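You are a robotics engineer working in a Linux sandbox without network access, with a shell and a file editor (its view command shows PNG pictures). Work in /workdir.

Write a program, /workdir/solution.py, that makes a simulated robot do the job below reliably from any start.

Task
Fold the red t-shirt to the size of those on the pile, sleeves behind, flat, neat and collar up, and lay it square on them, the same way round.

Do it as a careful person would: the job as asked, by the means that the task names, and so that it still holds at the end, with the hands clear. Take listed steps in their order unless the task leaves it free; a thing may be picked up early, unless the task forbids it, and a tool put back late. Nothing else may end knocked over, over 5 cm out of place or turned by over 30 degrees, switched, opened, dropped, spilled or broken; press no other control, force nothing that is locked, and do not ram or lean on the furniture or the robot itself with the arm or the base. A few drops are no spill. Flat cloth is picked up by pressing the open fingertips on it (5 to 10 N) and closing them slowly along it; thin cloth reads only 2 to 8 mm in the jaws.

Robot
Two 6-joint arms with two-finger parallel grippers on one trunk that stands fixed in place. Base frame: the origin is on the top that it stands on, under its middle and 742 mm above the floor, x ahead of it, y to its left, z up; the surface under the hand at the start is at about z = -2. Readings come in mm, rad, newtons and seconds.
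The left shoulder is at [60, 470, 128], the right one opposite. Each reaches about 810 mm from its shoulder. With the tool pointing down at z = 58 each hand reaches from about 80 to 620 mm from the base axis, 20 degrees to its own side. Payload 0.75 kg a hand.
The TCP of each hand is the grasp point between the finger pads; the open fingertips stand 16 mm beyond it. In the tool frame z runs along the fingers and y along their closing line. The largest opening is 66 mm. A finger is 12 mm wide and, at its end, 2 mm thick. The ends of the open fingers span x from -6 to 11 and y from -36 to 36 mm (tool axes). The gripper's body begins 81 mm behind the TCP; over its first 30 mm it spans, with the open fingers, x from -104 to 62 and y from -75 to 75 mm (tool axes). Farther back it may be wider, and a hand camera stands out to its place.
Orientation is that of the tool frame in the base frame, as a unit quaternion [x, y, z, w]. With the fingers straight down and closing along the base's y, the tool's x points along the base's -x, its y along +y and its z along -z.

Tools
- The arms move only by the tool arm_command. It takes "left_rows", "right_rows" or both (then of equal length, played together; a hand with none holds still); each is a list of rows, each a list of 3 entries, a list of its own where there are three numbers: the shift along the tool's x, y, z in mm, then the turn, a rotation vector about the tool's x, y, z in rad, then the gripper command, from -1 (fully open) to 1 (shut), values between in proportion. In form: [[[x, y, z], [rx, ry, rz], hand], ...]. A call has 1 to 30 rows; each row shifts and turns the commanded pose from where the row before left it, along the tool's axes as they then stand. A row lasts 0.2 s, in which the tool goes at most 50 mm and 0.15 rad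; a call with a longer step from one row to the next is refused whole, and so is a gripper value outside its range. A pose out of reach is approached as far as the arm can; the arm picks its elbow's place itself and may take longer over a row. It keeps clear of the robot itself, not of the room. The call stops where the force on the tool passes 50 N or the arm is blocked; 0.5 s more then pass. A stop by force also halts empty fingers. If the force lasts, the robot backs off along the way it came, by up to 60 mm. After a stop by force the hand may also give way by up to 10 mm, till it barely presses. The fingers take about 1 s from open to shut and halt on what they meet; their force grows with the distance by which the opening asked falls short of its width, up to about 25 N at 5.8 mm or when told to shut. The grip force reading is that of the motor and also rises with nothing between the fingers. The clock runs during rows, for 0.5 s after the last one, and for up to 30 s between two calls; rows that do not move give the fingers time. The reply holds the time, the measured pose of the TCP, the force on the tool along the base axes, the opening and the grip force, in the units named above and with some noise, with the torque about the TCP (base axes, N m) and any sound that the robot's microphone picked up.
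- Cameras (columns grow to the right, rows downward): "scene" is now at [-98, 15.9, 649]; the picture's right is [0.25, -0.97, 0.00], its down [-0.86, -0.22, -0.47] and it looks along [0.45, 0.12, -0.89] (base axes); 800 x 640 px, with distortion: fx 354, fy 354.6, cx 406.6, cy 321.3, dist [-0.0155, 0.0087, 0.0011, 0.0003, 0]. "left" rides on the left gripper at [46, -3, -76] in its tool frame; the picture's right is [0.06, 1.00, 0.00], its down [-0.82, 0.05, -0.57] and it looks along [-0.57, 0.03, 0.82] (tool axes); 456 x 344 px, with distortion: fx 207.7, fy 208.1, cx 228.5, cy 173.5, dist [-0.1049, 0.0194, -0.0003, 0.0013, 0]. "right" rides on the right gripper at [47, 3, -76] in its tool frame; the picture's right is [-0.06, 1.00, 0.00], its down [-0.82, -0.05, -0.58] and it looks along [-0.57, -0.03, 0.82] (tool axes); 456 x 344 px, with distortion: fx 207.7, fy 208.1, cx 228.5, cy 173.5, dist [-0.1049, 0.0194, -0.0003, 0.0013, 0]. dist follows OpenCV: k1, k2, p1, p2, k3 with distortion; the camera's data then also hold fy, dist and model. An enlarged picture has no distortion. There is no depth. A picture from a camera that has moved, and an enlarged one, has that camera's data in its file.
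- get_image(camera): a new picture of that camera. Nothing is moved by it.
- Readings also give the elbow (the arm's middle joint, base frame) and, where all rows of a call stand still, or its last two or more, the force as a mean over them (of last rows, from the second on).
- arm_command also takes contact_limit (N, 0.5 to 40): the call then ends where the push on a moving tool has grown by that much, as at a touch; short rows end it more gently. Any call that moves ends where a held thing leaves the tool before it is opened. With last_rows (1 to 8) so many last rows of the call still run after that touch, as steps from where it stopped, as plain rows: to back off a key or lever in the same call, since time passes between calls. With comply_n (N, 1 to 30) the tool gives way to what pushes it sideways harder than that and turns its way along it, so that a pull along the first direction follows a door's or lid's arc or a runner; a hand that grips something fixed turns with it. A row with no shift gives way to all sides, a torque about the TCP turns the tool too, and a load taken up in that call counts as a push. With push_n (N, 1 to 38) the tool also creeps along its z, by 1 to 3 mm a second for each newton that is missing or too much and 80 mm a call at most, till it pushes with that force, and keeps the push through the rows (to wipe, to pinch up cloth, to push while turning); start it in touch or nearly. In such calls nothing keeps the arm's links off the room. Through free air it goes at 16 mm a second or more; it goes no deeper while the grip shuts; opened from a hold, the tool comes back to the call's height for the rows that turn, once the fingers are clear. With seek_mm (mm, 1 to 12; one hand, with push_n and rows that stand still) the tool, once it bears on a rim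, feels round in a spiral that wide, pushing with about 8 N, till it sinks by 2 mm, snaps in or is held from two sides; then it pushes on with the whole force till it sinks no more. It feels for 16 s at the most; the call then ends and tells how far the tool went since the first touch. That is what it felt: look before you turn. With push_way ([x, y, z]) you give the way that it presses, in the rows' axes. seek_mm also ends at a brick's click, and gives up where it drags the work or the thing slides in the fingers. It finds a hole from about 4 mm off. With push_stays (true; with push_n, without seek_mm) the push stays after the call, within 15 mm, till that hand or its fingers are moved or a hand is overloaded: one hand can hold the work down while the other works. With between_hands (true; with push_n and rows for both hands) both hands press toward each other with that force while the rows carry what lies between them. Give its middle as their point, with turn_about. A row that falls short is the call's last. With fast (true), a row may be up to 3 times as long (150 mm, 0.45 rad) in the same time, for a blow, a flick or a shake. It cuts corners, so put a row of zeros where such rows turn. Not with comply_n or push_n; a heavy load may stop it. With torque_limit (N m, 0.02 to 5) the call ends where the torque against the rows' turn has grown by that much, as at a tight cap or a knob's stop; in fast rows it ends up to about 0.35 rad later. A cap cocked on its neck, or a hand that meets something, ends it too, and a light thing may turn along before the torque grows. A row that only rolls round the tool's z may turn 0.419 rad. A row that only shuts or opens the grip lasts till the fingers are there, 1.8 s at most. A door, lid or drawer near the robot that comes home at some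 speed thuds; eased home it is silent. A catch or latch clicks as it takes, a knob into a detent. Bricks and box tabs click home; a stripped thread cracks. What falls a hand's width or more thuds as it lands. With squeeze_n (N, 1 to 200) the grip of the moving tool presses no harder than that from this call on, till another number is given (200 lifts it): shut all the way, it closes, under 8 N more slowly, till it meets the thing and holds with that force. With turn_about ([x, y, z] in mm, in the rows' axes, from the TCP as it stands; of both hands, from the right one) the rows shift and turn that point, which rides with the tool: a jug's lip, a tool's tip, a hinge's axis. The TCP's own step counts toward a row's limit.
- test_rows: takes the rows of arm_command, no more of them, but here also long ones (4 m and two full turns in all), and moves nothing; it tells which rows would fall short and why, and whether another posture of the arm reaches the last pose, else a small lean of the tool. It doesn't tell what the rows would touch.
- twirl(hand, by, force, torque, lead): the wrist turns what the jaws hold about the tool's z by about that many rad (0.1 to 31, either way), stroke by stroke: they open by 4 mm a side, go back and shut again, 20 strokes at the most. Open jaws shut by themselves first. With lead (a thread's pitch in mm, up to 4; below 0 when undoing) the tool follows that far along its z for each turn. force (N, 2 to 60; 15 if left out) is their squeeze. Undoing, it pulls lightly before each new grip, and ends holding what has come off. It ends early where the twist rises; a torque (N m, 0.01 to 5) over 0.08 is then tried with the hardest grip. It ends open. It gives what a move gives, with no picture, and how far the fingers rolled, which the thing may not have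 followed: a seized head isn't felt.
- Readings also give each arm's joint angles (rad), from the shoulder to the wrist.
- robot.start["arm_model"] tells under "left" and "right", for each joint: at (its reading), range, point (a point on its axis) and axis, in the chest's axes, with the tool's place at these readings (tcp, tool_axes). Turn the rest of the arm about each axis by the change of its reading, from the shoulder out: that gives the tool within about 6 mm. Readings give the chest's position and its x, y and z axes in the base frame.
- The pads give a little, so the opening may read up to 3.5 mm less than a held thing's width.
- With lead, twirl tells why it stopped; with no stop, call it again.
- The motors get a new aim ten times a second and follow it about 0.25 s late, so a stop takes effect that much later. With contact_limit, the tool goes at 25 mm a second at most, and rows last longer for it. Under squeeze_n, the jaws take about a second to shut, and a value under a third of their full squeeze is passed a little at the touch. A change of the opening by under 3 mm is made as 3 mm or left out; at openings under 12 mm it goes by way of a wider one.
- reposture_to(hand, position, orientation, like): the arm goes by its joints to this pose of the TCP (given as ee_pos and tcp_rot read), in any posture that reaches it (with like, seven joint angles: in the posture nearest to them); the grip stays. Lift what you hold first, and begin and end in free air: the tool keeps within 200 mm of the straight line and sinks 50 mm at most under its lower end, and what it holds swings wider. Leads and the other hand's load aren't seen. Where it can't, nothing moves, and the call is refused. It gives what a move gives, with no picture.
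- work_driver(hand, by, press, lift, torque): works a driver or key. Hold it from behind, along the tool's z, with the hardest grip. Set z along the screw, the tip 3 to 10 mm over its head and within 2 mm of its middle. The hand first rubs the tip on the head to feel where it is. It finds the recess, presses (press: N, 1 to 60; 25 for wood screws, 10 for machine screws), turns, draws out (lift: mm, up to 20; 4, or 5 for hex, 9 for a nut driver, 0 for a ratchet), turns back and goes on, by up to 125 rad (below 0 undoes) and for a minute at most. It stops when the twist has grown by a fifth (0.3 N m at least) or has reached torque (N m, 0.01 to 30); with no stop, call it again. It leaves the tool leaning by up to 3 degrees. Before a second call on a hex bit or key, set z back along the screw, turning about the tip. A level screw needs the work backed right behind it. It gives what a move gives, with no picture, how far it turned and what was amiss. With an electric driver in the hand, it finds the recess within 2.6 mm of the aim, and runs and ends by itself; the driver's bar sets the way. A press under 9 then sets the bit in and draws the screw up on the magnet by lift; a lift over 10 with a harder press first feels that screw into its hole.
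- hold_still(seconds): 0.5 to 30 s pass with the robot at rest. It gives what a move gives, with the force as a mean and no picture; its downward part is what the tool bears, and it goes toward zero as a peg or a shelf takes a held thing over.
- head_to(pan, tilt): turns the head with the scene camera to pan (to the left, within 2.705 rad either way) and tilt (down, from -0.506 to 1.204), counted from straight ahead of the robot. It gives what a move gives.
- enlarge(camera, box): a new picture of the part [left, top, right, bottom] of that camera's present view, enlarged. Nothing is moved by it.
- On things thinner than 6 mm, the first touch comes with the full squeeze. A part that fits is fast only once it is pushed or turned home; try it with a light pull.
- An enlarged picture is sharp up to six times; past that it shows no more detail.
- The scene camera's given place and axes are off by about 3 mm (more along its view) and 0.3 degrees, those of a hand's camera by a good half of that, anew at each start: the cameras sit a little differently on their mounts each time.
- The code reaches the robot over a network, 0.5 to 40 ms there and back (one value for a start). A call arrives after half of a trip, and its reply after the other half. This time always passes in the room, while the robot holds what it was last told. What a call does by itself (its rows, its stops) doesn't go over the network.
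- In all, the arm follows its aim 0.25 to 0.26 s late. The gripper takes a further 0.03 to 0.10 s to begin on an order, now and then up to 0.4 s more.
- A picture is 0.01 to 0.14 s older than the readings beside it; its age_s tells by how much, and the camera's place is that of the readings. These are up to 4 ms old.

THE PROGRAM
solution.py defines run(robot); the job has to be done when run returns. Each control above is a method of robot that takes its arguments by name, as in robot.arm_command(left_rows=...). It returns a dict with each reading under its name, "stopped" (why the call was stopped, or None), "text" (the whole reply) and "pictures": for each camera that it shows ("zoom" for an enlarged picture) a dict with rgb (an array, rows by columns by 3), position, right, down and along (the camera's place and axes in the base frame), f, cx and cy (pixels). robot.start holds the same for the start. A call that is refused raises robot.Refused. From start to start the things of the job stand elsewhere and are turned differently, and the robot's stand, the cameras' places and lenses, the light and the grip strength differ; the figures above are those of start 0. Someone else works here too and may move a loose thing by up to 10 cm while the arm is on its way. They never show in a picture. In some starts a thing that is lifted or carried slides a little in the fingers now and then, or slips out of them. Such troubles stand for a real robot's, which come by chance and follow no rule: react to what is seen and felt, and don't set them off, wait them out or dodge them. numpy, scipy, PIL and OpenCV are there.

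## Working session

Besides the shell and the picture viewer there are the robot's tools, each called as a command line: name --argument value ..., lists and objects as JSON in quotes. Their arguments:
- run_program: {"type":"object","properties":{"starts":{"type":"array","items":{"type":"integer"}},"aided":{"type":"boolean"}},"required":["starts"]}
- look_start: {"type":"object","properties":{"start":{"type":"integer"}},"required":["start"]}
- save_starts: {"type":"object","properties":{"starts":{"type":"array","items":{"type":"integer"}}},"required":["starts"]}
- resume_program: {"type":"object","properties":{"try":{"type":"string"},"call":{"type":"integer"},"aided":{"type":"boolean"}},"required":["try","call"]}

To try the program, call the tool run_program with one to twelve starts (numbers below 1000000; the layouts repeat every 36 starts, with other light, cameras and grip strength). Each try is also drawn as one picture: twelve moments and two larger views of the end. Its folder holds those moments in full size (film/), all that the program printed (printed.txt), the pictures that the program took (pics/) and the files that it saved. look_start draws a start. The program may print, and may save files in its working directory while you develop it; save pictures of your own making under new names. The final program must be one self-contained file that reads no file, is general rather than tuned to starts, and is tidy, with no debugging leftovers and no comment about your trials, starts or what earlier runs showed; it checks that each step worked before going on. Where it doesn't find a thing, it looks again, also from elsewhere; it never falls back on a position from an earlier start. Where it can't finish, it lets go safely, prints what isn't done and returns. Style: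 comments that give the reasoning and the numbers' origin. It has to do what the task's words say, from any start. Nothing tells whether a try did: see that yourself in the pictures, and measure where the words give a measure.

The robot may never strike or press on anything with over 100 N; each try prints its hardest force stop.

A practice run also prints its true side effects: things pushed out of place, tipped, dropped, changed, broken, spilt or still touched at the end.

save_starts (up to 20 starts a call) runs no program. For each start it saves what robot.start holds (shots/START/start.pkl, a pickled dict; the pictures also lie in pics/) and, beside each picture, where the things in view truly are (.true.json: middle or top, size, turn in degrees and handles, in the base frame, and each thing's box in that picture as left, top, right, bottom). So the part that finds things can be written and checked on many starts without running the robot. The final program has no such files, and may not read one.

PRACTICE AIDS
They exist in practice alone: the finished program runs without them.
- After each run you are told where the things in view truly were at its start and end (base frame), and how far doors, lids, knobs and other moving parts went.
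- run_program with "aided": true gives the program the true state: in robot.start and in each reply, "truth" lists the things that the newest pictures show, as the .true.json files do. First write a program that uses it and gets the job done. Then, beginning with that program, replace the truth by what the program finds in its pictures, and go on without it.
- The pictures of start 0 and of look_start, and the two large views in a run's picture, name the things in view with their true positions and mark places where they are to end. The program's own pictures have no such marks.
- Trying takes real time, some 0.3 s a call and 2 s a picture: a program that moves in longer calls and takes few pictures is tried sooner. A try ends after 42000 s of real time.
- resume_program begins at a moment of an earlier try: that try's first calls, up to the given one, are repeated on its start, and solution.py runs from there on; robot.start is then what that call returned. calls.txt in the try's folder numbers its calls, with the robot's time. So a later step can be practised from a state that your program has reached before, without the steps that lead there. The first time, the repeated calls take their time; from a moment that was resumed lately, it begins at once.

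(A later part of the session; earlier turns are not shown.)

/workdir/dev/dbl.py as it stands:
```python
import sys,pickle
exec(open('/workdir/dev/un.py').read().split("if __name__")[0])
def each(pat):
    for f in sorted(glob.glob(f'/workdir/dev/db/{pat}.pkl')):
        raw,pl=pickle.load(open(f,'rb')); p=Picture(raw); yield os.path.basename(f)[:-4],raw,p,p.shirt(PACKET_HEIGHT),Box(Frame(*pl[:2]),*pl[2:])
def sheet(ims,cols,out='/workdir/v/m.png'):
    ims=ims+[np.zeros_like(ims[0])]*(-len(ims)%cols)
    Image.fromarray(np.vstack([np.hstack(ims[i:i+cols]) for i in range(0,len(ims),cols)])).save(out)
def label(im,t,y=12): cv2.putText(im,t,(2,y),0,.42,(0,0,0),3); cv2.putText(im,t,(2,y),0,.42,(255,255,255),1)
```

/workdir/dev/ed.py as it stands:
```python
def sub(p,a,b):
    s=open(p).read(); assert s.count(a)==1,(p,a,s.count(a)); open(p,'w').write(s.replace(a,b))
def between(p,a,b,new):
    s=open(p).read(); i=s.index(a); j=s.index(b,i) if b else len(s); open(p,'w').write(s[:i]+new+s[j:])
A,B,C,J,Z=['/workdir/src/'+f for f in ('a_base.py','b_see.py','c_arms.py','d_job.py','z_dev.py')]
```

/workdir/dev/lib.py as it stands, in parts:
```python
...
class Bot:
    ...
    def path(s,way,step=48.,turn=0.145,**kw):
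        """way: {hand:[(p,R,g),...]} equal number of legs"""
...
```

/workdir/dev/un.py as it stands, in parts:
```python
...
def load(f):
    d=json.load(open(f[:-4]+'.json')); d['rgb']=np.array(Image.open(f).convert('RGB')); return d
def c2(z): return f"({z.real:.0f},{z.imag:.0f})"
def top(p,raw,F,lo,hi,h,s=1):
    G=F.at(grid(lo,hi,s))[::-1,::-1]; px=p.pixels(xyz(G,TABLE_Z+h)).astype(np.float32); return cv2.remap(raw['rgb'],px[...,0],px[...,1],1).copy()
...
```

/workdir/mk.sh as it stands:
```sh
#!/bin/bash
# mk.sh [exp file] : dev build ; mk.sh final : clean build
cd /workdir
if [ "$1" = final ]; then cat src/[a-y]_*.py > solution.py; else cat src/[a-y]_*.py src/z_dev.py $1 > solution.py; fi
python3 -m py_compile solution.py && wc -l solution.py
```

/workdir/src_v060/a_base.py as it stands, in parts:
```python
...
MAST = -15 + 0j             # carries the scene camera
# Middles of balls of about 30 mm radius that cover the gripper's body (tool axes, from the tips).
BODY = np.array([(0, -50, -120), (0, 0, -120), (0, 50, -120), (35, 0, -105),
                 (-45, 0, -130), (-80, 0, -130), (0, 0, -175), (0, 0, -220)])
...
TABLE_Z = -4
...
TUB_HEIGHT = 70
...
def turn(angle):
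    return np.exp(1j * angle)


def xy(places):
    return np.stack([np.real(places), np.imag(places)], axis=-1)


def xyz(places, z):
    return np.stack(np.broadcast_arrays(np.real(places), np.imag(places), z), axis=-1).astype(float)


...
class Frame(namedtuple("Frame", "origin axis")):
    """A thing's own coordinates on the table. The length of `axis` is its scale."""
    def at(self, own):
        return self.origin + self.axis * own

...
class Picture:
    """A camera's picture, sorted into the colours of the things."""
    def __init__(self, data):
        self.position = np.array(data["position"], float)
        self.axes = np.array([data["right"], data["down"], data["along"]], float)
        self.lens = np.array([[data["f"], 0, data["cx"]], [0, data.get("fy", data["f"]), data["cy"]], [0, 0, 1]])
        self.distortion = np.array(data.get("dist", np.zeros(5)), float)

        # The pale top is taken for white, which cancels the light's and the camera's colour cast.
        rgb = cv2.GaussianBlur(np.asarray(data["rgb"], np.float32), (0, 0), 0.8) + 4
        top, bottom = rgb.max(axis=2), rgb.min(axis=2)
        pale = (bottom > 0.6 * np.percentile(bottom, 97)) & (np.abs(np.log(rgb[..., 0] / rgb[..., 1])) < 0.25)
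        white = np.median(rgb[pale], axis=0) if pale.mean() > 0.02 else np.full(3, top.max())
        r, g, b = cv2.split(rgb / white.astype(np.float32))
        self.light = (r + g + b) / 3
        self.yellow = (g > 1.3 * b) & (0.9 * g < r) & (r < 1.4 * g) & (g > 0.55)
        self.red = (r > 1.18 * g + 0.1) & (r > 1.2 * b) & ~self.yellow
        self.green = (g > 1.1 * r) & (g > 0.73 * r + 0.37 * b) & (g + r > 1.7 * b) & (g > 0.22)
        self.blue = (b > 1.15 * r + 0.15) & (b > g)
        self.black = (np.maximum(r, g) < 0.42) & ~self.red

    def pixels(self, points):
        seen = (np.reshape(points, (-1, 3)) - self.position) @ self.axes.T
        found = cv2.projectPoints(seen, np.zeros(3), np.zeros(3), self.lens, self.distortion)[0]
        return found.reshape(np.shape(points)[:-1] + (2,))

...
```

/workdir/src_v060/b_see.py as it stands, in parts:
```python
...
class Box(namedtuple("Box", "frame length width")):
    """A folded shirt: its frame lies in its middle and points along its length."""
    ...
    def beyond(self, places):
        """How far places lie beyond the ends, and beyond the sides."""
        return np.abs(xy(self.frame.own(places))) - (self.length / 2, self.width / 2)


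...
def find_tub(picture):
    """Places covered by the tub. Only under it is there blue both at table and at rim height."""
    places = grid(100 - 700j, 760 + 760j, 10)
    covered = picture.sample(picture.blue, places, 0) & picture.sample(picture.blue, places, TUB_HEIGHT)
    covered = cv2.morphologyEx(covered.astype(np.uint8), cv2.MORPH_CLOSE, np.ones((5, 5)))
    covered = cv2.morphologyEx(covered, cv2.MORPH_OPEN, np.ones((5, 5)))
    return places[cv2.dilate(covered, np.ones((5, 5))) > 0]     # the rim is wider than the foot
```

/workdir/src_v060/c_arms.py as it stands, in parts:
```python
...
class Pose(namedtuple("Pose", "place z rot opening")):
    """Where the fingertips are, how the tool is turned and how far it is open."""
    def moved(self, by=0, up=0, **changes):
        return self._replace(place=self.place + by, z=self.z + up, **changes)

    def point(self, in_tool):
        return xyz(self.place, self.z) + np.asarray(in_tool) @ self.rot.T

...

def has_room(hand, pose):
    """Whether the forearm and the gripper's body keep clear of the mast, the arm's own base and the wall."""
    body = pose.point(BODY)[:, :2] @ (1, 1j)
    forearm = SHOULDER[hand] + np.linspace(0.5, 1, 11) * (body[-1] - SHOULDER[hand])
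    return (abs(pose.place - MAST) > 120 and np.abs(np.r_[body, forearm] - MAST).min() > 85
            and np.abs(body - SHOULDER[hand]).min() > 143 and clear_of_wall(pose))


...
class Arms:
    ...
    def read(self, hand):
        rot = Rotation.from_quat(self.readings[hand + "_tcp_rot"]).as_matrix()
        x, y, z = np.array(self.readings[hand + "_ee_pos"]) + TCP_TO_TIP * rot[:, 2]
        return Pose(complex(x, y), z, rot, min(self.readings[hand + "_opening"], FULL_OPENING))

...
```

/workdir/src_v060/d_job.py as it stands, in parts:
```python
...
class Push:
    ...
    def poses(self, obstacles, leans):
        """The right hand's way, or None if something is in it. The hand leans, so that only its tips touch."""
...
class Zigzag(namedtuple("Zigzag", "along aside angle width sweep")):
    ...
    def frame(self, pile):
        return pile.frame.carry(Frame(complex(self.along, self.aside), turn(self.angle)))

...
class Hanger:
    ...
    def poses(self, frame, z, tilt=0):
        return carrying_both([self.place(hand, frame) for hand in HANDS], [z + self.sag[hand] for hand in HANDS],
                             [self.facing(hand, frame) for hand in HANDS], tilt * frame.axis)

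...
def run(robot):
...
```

```bash
cd /workdir && python3 - <<'E'
exec(open('dev/ed.py').read())
sub(A,'''        self.yellow = (g > 1.3 * b) & (0.9 * g < r) & (r < 1.4 * g) & (g > 0.55)
''','''        # In strong light the camera cuts the print's red off at about that of the top.
        self.yellow = (g > 1.3 * b) & (0.9 * np.minimum(g, 1) < r) & (r < 1.4 * g) & (g > 0.55)
''')
sub(A,"& (g + r > 1.7 * b) & (g > 0.22)","& (g + r > 1.7 * b) & (g > 0.22) & (r < 0.9)")
E
cat > dev/t_tub.py <<'E'
exec(open('/workdir/dev/dbl.py').read())
out=[]
for d in sorted(glob.glob('shots/*'))[int(sys.argv[1])::2]:
    raw=pickle.load(open(d+'/start.pkl','rb'))['pictures']['scene']; p=Picture(raw)
    T=json.load(open(glob.glob(d+'/pics/*scene*.true.json')[0])); T=T if isinstance(T,list) else T.get('things',T)
    t=next((q for q in T if 'tub' in q['name']),None)
    if not t: continue
    b=Box(Frame(complex(*t['centre'][:2]),turn(np.radians(t['yaw']))),*t['size'][:2]); tub=find_tub(p)
    side=b.frame.at(np.linspace(-b.length/2+15,b.length/2-15,20)-.5j*b.width); side=side[side.real<620]
    px=p.pixels(xyz(side,66)); 
    if (px<3).any(): continue
    miss=np.abs(side[:,None]-tub).min(axis=1).max() if len(tub) else 999
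    extra=tub[(b.beyond(tub).max(axis=1)>35)&(tub.imag<560)&(tub.real<640)]
    out.append((int(miss),d.split('/')[-1],len(extra),c2(extra.mean()) if len(extra) else ''))
print(len(out),np.percentile([o[0] for o in out],[50,75,90]),sorted(out,reverse=True)[:14]); print(sorted(out,key=lambda o:-o[2])[:8])
E
python3 dev/t_tub.py 0 & python3 dev/t_tub.py 1; wait
```

```text
56 [ 6.  19.  42.5] [(86, '225', 0, ''), (67, '238', 0, ''), (61, '227', 0, ''), (49, '1036', 0, ''), (44, '258', 0, ''), (44, '1034', 0, ''), (41, '207', 0, ''), (28, '1050', 0, ''), (27, '22', 0, ''), (27, '1040', 0, ''), (26, '1030', 0, ''), (25, '272', 0, ''), (21, '0', 0, ''), (19, '254', 0, '')]
[(21, '0', 0, ''), (6, '10', 0, ''), (9, '1001', 0, ''), (6, '1007', 0, ''), (5, '1009', 0, ''), (4, '1011', 0, ''), (6, '1015', 0, ''), (15, '1017', 0, '')]
49 [ 6.  11.  27.2] [(91, '1004', 0, ''), (41, '233', 0, ''), (40, '264', 0, ''), (31, '275', 0, ''), (28, '1016', 0, ''), (27, '27', 0, ''), (27, '248', 0, ''), (25, '23', 0, ''), (22, '277', 0, ''), (18, '222', 0, ''), (16, '7', 0, ''), (12, '260', 0, ''), (11, '208', 0, ''), (11, '1055', 0, '')]
[(7, '33', 4, '(555,540)'), (11, '1000', 0, ''), (91, '1004', 0, ''), (6, '1010', 0, ''), (28, '1016', 0, ''), (11, '1021', 0, ''), (6, '1023', 0, ''), (6, '1027', 0, '')]
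```

```bash
cd /workdir && cat > dev/t_tub.py <<'E'
exec(open('/workdir/dev/dbl.py').read())
TUBS={}
for d in sorted(glob.glob('/workdir/shots/*')):
    for f in glob.glob(d+'/pics/*.true.json'):
        T=json.load(open(f)); t=next((q for q in T if 'tub' in q['name']),None)
        if t: TUBS[int(d.split('/')[-1])%36]=Box(Frame(complex(*t['centre'][:2]),turn(np.radians(t['yaw']))),*t['size'][:2])
if __name__=='__main__':
  print(sorted((int(b.frame.at(complex(b.length,-b.width)/2).imag),k) for k,b in TUBS.items()))
  out=[];ims=[]
  for d in sorted(glob.glob('runs/05[3489]_start*')+glob.glob('runs/06*_start*')):
    s=int(d.split('start')[-1]); b=TUBS.get(s%36)
    if not b: continue
    raw=load(d+'/pics/005_scene.png') if os.path.exists(d+'/pics/005_scene.png') else load(d+'/pics/004_scene.png'); p=Picture(raw); tub=find_tub(p)
    side=b.frame.at(np.linspace(-b.length/2+15,b.length/2-15,20)-.5j*b.width); side=side[side.real<620]
    miss=np.abs(side[:,None]-tub).min(axis=1).max() if len(tub) else 999
    im=raw['rgb'].copy(); im[p.blue]=im[p.blue]*.5+(0,0,127)
    for q in p.pixels(xyz(tub[::2],66)).astype(int) if len(tub) else []: cv2.circle(im,tuple(q.tolist()),0,(255,255,0))
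    im=im[150:380,130:400].copy(); label(im,f'{s} {miss:.0f}'); out.append((int(miss),s,len(tub),im))
  out.sort(key=lambda o:-o[0]); print([o[:3] for o in out[:14]]); sheet([o[3] for o in out[:12]],6)
E
python3 dev/t_tub.py
```

```text
Traceback (most recent call last):
  File "/workdir/dev/t_tub.py", line 5, in <module>
    T=json.load(open(f)); t=next((q for q in T if 'tub' in q['name']),None)
                            ~~~~^^^^^^^^^^^^^^^^^^^^^^^^^^^^^^^^^^^^^^^^^^^
  File "/workdir/dev/t_tub.py", line 5, in <genexpr>
    T=json.load(open(f)); t=next((q for q in T if 'tub' in q['name']),None)
                                                           ~^^^^^^^^
TypeError: string indices must be integers, not 'str'
```

View /workdir/v/m.png

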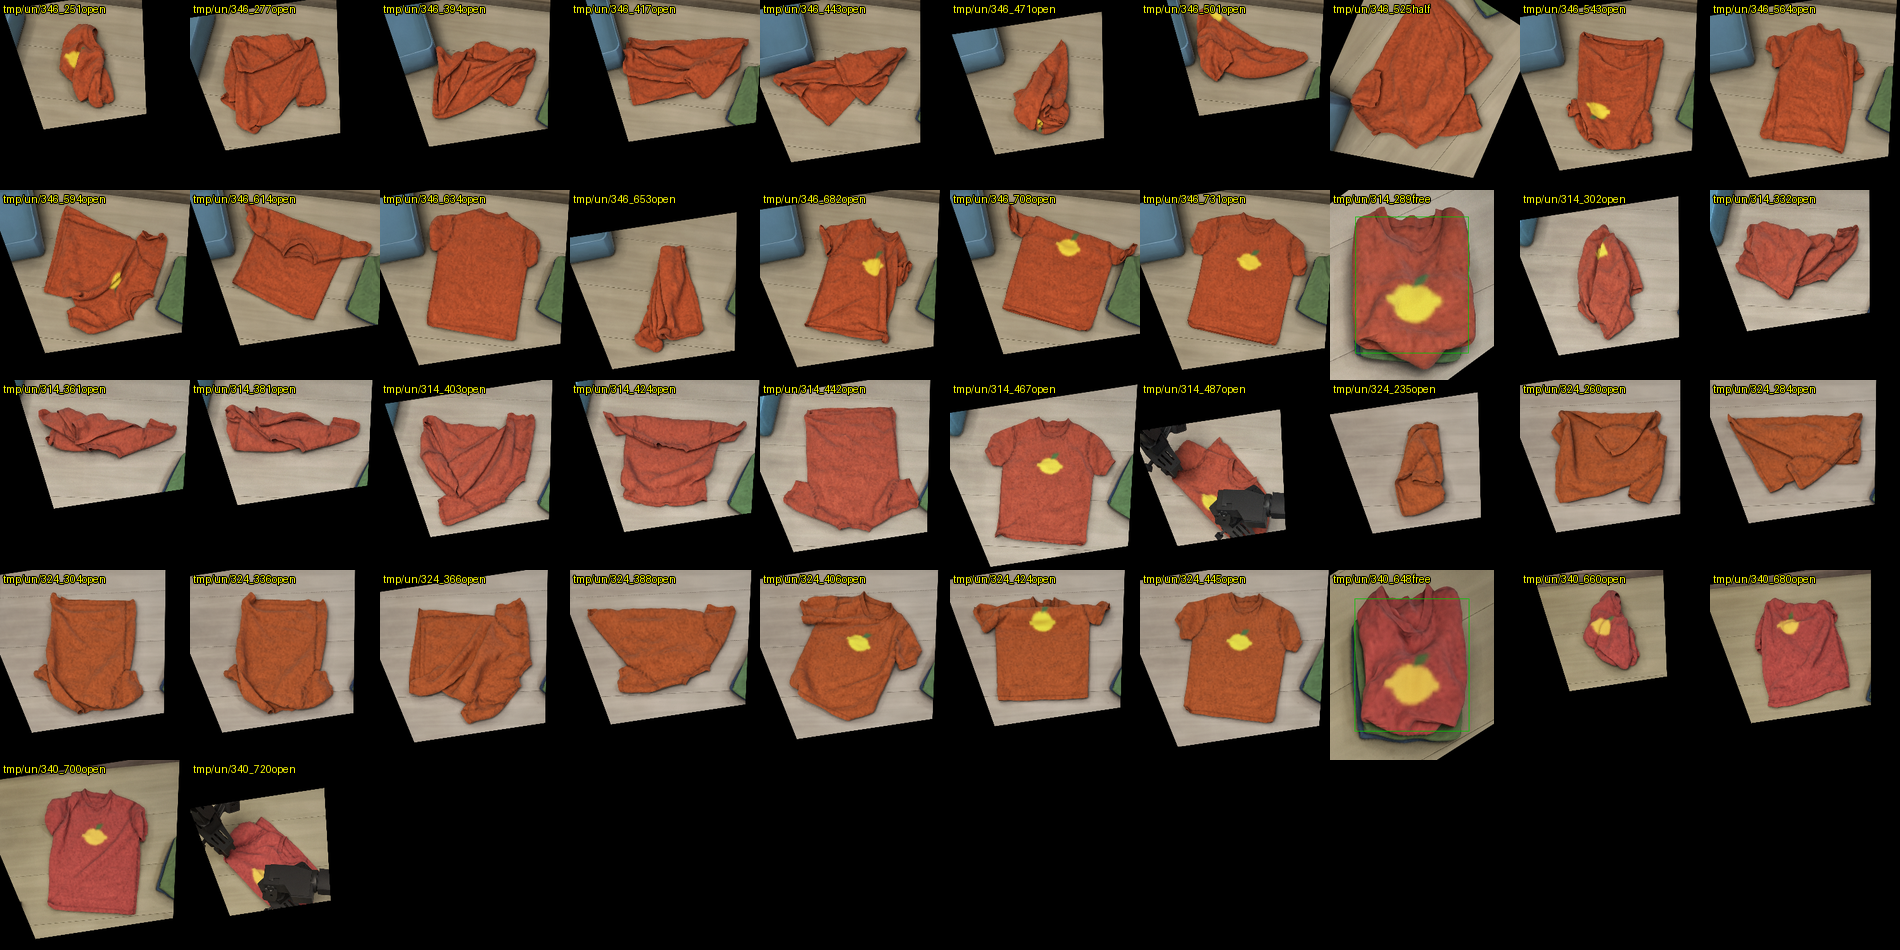

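```bash
cd /workdir && sed -i "s/T=json.load(open(f)); t=/T=json.load(open(f))['things']; t=/" dev/t_tub.py && python3 dev/t_tub.py; cat dev/mk.sh; wc -l dev/mock.py; grep -n "tub\|MOCK" dev/mock.py | cut -c1-220
```

```text
[(261, 20), (268, 33), (325, 30), (329, 22), (336, 26), (338, 27), (345, 7), (346, 11), (347, 23), (348, 32), (349, 19), (357, 13), (362, 35), (373, 6), (376, 2), (377, 8), (386, 28), (388, 17), (401, 10), (404, 25), (421, 9), (423, 3), (426, 15), (459, 18), (461, 0), (469, 29), (470, 14), (480, 1), (480, 16), (512, 12), (519, 21)]
[(31, 339, 664), (25, 333, 679), (17, 346, 770), (16, 118, 708), (15, 344, 1257), (14, 311, 660), (13, 309, 682), (13, 345, 675), (11, 335, 747), (9, 306, 733), (9, 326, 745), (9, 343, 764), (8, 114, 761), (8, 324, 719)]
#!/bin/bash
# mock runs in parallel, short summary
for s in "$@"; do timeout 500 python3 /workdir/dev/mock.py $s >/dev/null & done; wait
for s in "$@"; do echo -n "== $s: "; grep -vE "^(#|LOOK|PINCH|PILE|FLAT|HALF|HANG|WAY|  sight|  slack|    )" /tmp/mock/000_start$s/log.txt | sed -E 's/^DO (\S+).*/\1/; s/^PUSH.*/push/; s/^PACK (\S*) .*/[\1]/; s/lay_by_//' | cut -c1-110 | uniq | head -${N:-30} | tr '\n' ' '; echo; done
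100 dev/mock.py
12:        pic=G['Picture'](s.start['pictures']['scene']); s.pile=G['find_pile'](pic); s.tub=G['find_tub'](pic); s.m=s.ras(pic.shirt(5).points); s.head=(0,1); s.k=0; s.src={}; s.top=0; s.onpile=False; s.lem=None; s.touch
60:                if abs(qq[3]-s.tw.get(h,0))>2 and abs(qq[4])>.05: print('MOCK flip',h,t.round(),qq.round(2))
62:                if t[2]<120 and not s.G['has_room'](h,s.G['Pose'](complex(*t[:2]),t[2],s.R[h],0)): print('MOCK no room',h,t.round())
63:                if q is None or qq[4]>2.2 or abs(qq[5])>3.05 or qq[1]>1.42: print('MOCK unreachable',h,t.round(),q)
74:            if gap<75: print('MOCK hands near',gap.round())
89:        tub=cv2.fillConvexPoly(np.zeros((600,900),np.uint8),cv2.convexHull(s.px(s.tub)),1); tub=cv2.erode(tub,np.ones((21,21)))
90:        for m,z,col in((tub,-4,(80,140,200)),(tub,66,(80,140,200)),(s.ras(F.at(np.array([k,k.conjugate(),-k,-k.conjugate()]))),22,(90,140,85)),(s.ras(F.at(np.array([50+40j,62+40j,62-40j,50-40j]))),32,(60,100,55)),(s.m
```

View /workdir/v/m.png

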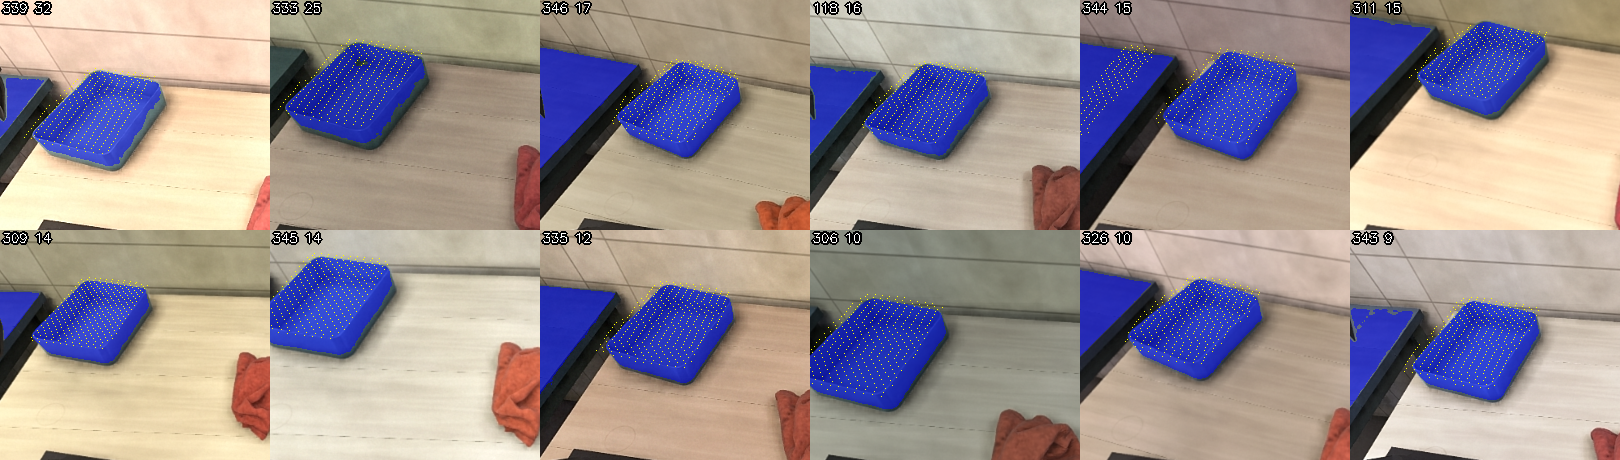

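```bash
cd /workdir && cat > dev/t_tub2.py <<'E'
exec(open('/workdir/dev/t_tub.py').read().split("if __name__=='__main__':\n  print")[0])
R={}
files=[(int(d.split('start')[-1]),d+'/pics/005_scene.png') for d in sorted(glob.glob('runs/05[3489]_start*')+glob.glob('runs/06*_start*'))]
files+=[(int(d.split('/')[-1]),glob.glob(d+'/pics/*scene.png')[0]) for d in sorted(glob.glob('shots/*'))]
for s,f in files:
    b=TUBS.get(s%36)
    if not b or not os.path.exists(f): continue
    raw=load(f); p=Picture(raw)
    rgb=cv2.GaussianBlur(np.asarray(raw["rgb"],np.float32),(0,0),.8)+4; bottom=rgb.min(axis=2)
    pale=(bottom>0.6*np.percentile(bottom,97))&(np.abs(np.log(rgb[...,0]/rgb[...,1]))<0.25); r,g,bl=cv2.split(rgb/np.median(rgb[pale],axis=0))
    side=b.frame.at(np.r_[np.linspace(-b.length/2+15,b.length/2-15,20)-.5j*b.width,-b.length/2+1j*np.linspace(15-b.width/2,0,8)]); side=side[side.real<620]
    for k in ((1.15,.15),(1.15,.1),(1.15,.07),(1.15,.04)):
        p.blue=(bl>k[0]*r+k[1])&(bl>g); tub=find_tub(p)
        if not len(tub): continue
        near=tub[(tub.imag<520)&(tub.real<620)]; over=b.beyond(near).max(initial=0)
        R.setdefault(k,[]).append((s,'runs' in f,np.abs(side[:,None]-tub).min(axis=1).max(),over))
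for k,v in R.items():
    v=np.array(v); run=v[v[:,1]>0]; print(k,'miss',np.sort(run[:,2])[::-1][:8].round(),np.median(run[:,2]).round(),'over',[(int(a),int(d)) for a,_,_,d in v[np.argsort(-v[:,3])[:7]]])
E
python3 dev/t_tub2.py
```

```text
(1.15, 0.15) miss [32. 18. 17. 16. 15. 14. 13.  9.] 7.0 over [(202, 29), (239, 29), (1023, 28), (23, 28), (1052, 27), (15, 27), (343, 26)]
(1.15, 0.1) miss [18. 14.  9.  9.  8.  8.  7.  7.] 6.0 over [(202, 34), (1023, 31), (23, 29), (1052, 29), (239, 29), (314, 29), (241, 27)]
(1.15, 0.07) miss [9. 8. 8. 7. 7. 7. 7. 7.] 6.0 over [(1056, 1241), (203, 1176), (253, 1169), (243, 1127), (202, 38), (239, 32), (1023, 31)]
(1.15, 0.04) miss [9. 8. 8. 7. 7. 7. 7. 7.] 6.0 over [(21, 1249), (1009, 1244), (1056, 1241), (255, 1212), (9, 1197), (225, 1197), (209, 1190)]
```

```bash
cd /workdir && python3 - <<'E'
exec(open('dev/ed.py').read())
sub(A,"(b > 1.15 * r + 0.15)","(b > 1.15 * r + 0.1)")
sub(A,'''# Middles of balls of about 30 mm radius that cover the gripper's body (tool axes, from the tips).
''','''# Middles of balls of about 30 mm radius that cover the gripper's fingers and body (tool axes, from the tips).
FINGERS = np.array([(0, -10, -20), (0, 10, -20), (0, -28, -65), (0, 28, -65)])
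''')
sub(C,'''def has_room(hand, pose):''','''def tub_gap(tub, poses):
    """How near a hand comes to the tub (a cKDTree) on its straight way from pose to pose."""
    balls = np.array([pose.point(np.r_[FINGERS, BODY]) for pose in [poses[0], *poses]])
    balls = np.linspace(balls[:-1], balls[1:], 5)
    return np.hypot(tub.query(balls[..., :2])[0], np.maximum(balls[..., 2] - TABLE_Z - TUB_HEIGHT, 0)).min() - 30


def has_room(hand, pose):''')
E
cat > dev/t_gap.py <<'E'
exec(open('/workdir/dev/t_tub.py').read().split("if __name__=='__main__':\n  print")[0])
print(cKDTree(np.zeros((0,2))).query(np.zeros((2,3,2)))[0].min())
CAM=np.array([[0.06,1,0],[-.82,.05,-.57],[-.57,.03,.82]])
def pose(f):
    q=json.load(open(f)); R=np.array([q['right'],q['down'],q['along']]).T@CAM; t=np.array(q['position'])-R@(46,-3,-92); return Pose(complex(*t[:2]),t[2],R,0)
for d in sorted(glob.glob('runs/05[3489]_start*')+glob.glob('runs/06*_start*')+glob.glob('runs/04[56]*_start*')):
    s=int(d.split('start')[-1]); fs=sorted(glob.glob(d+'/pics/*scene.png'),key=lambda f:int(f.split('/')[-1].split('_')[0]))
    tub=cKDTree(xy(find_tub(Picture(load(fs[1]))))); out=[]
    P=[(int(f.split('/')[-1].split('_')[0]),pose(f)) for f in glob.glob(d+'/pics/*left.json')]; P.sort(key=lambda a:a[0])
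    for (n,a),(m,b) in zip(P[1:],P[2:]):
        if a.z>50:
            g=tub_gap(tub,[a,b.moved(up=23),b] if b.z<40 else [a])
            if g<30: out.append(f"{n}{c2(b.place) if b.z<40 else 'look'} l{a.lean:.1f} gap {g:.0f}")
    if out: print(d[5:],s%36,*out[:7],sep=' | ')
E
python3 dev/t_gap.py; cat runs/054_start310/printed.txt
```

```text
inf
045_start13 | 13 | 84(305,305) l0.1 gap 21
045_start5 | 5 | 66(512,258) l0.1 gap 27
046_start102 | 30 | 42(543,254) l0.1 gap 21
046_start105 | 33 | 40(517,201) l0.1 gap 29 | 131(406,235) l0.1 gap 3
046_start110 | 2 | 99(514,320) l0.1 gap 21
053_start115 | 7 | 80(283,317) l0.1 gap 7 | 285(400,318) l0.1 gap -15
054_start305 | 17 | 674(461,333) l0.1 gap -0
054_start307 | 19 | 77(269,305) l0.1 gap 24
054_start308 | 20 | 106(422,210) l0.1 gap 27
054_start314 | 26 | 128(435,302) l0.1 gap 27 | 445(566,259) l0.3 gap 24
058_start318 | 30 | 105(558,245) l0.2 gap 13 | 155(401,254) l0.1 gap 28
058_start319 | 31 | 109(523,212) l0.1 gap 2 | 132(417,256) l0.1 gap 29
058_start321 | 33 | 43(518,203) l0.1 gap 18 | 129(428,215) l0.1 gap 10
058_start326 | 2 | 569(491,360) l0.1 gap -7
059_start331 | 7 | 78(270,317) l0.1 gap 23
060_start339 | 15 | 1490(525,343) l0.1 gap 27
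060_start346 | 22 | 310look l0.5 gap 20 | 319look l0.5 gap 14 | 339look l0.5 gap 24 | 348(564,270) l0.5 gap -15
Attempt 1 failed: a move was stopped in row 8 (left hand): the force on the tool passed its limit at 54 N.
The red t-shirt lies folded on the pile.
```

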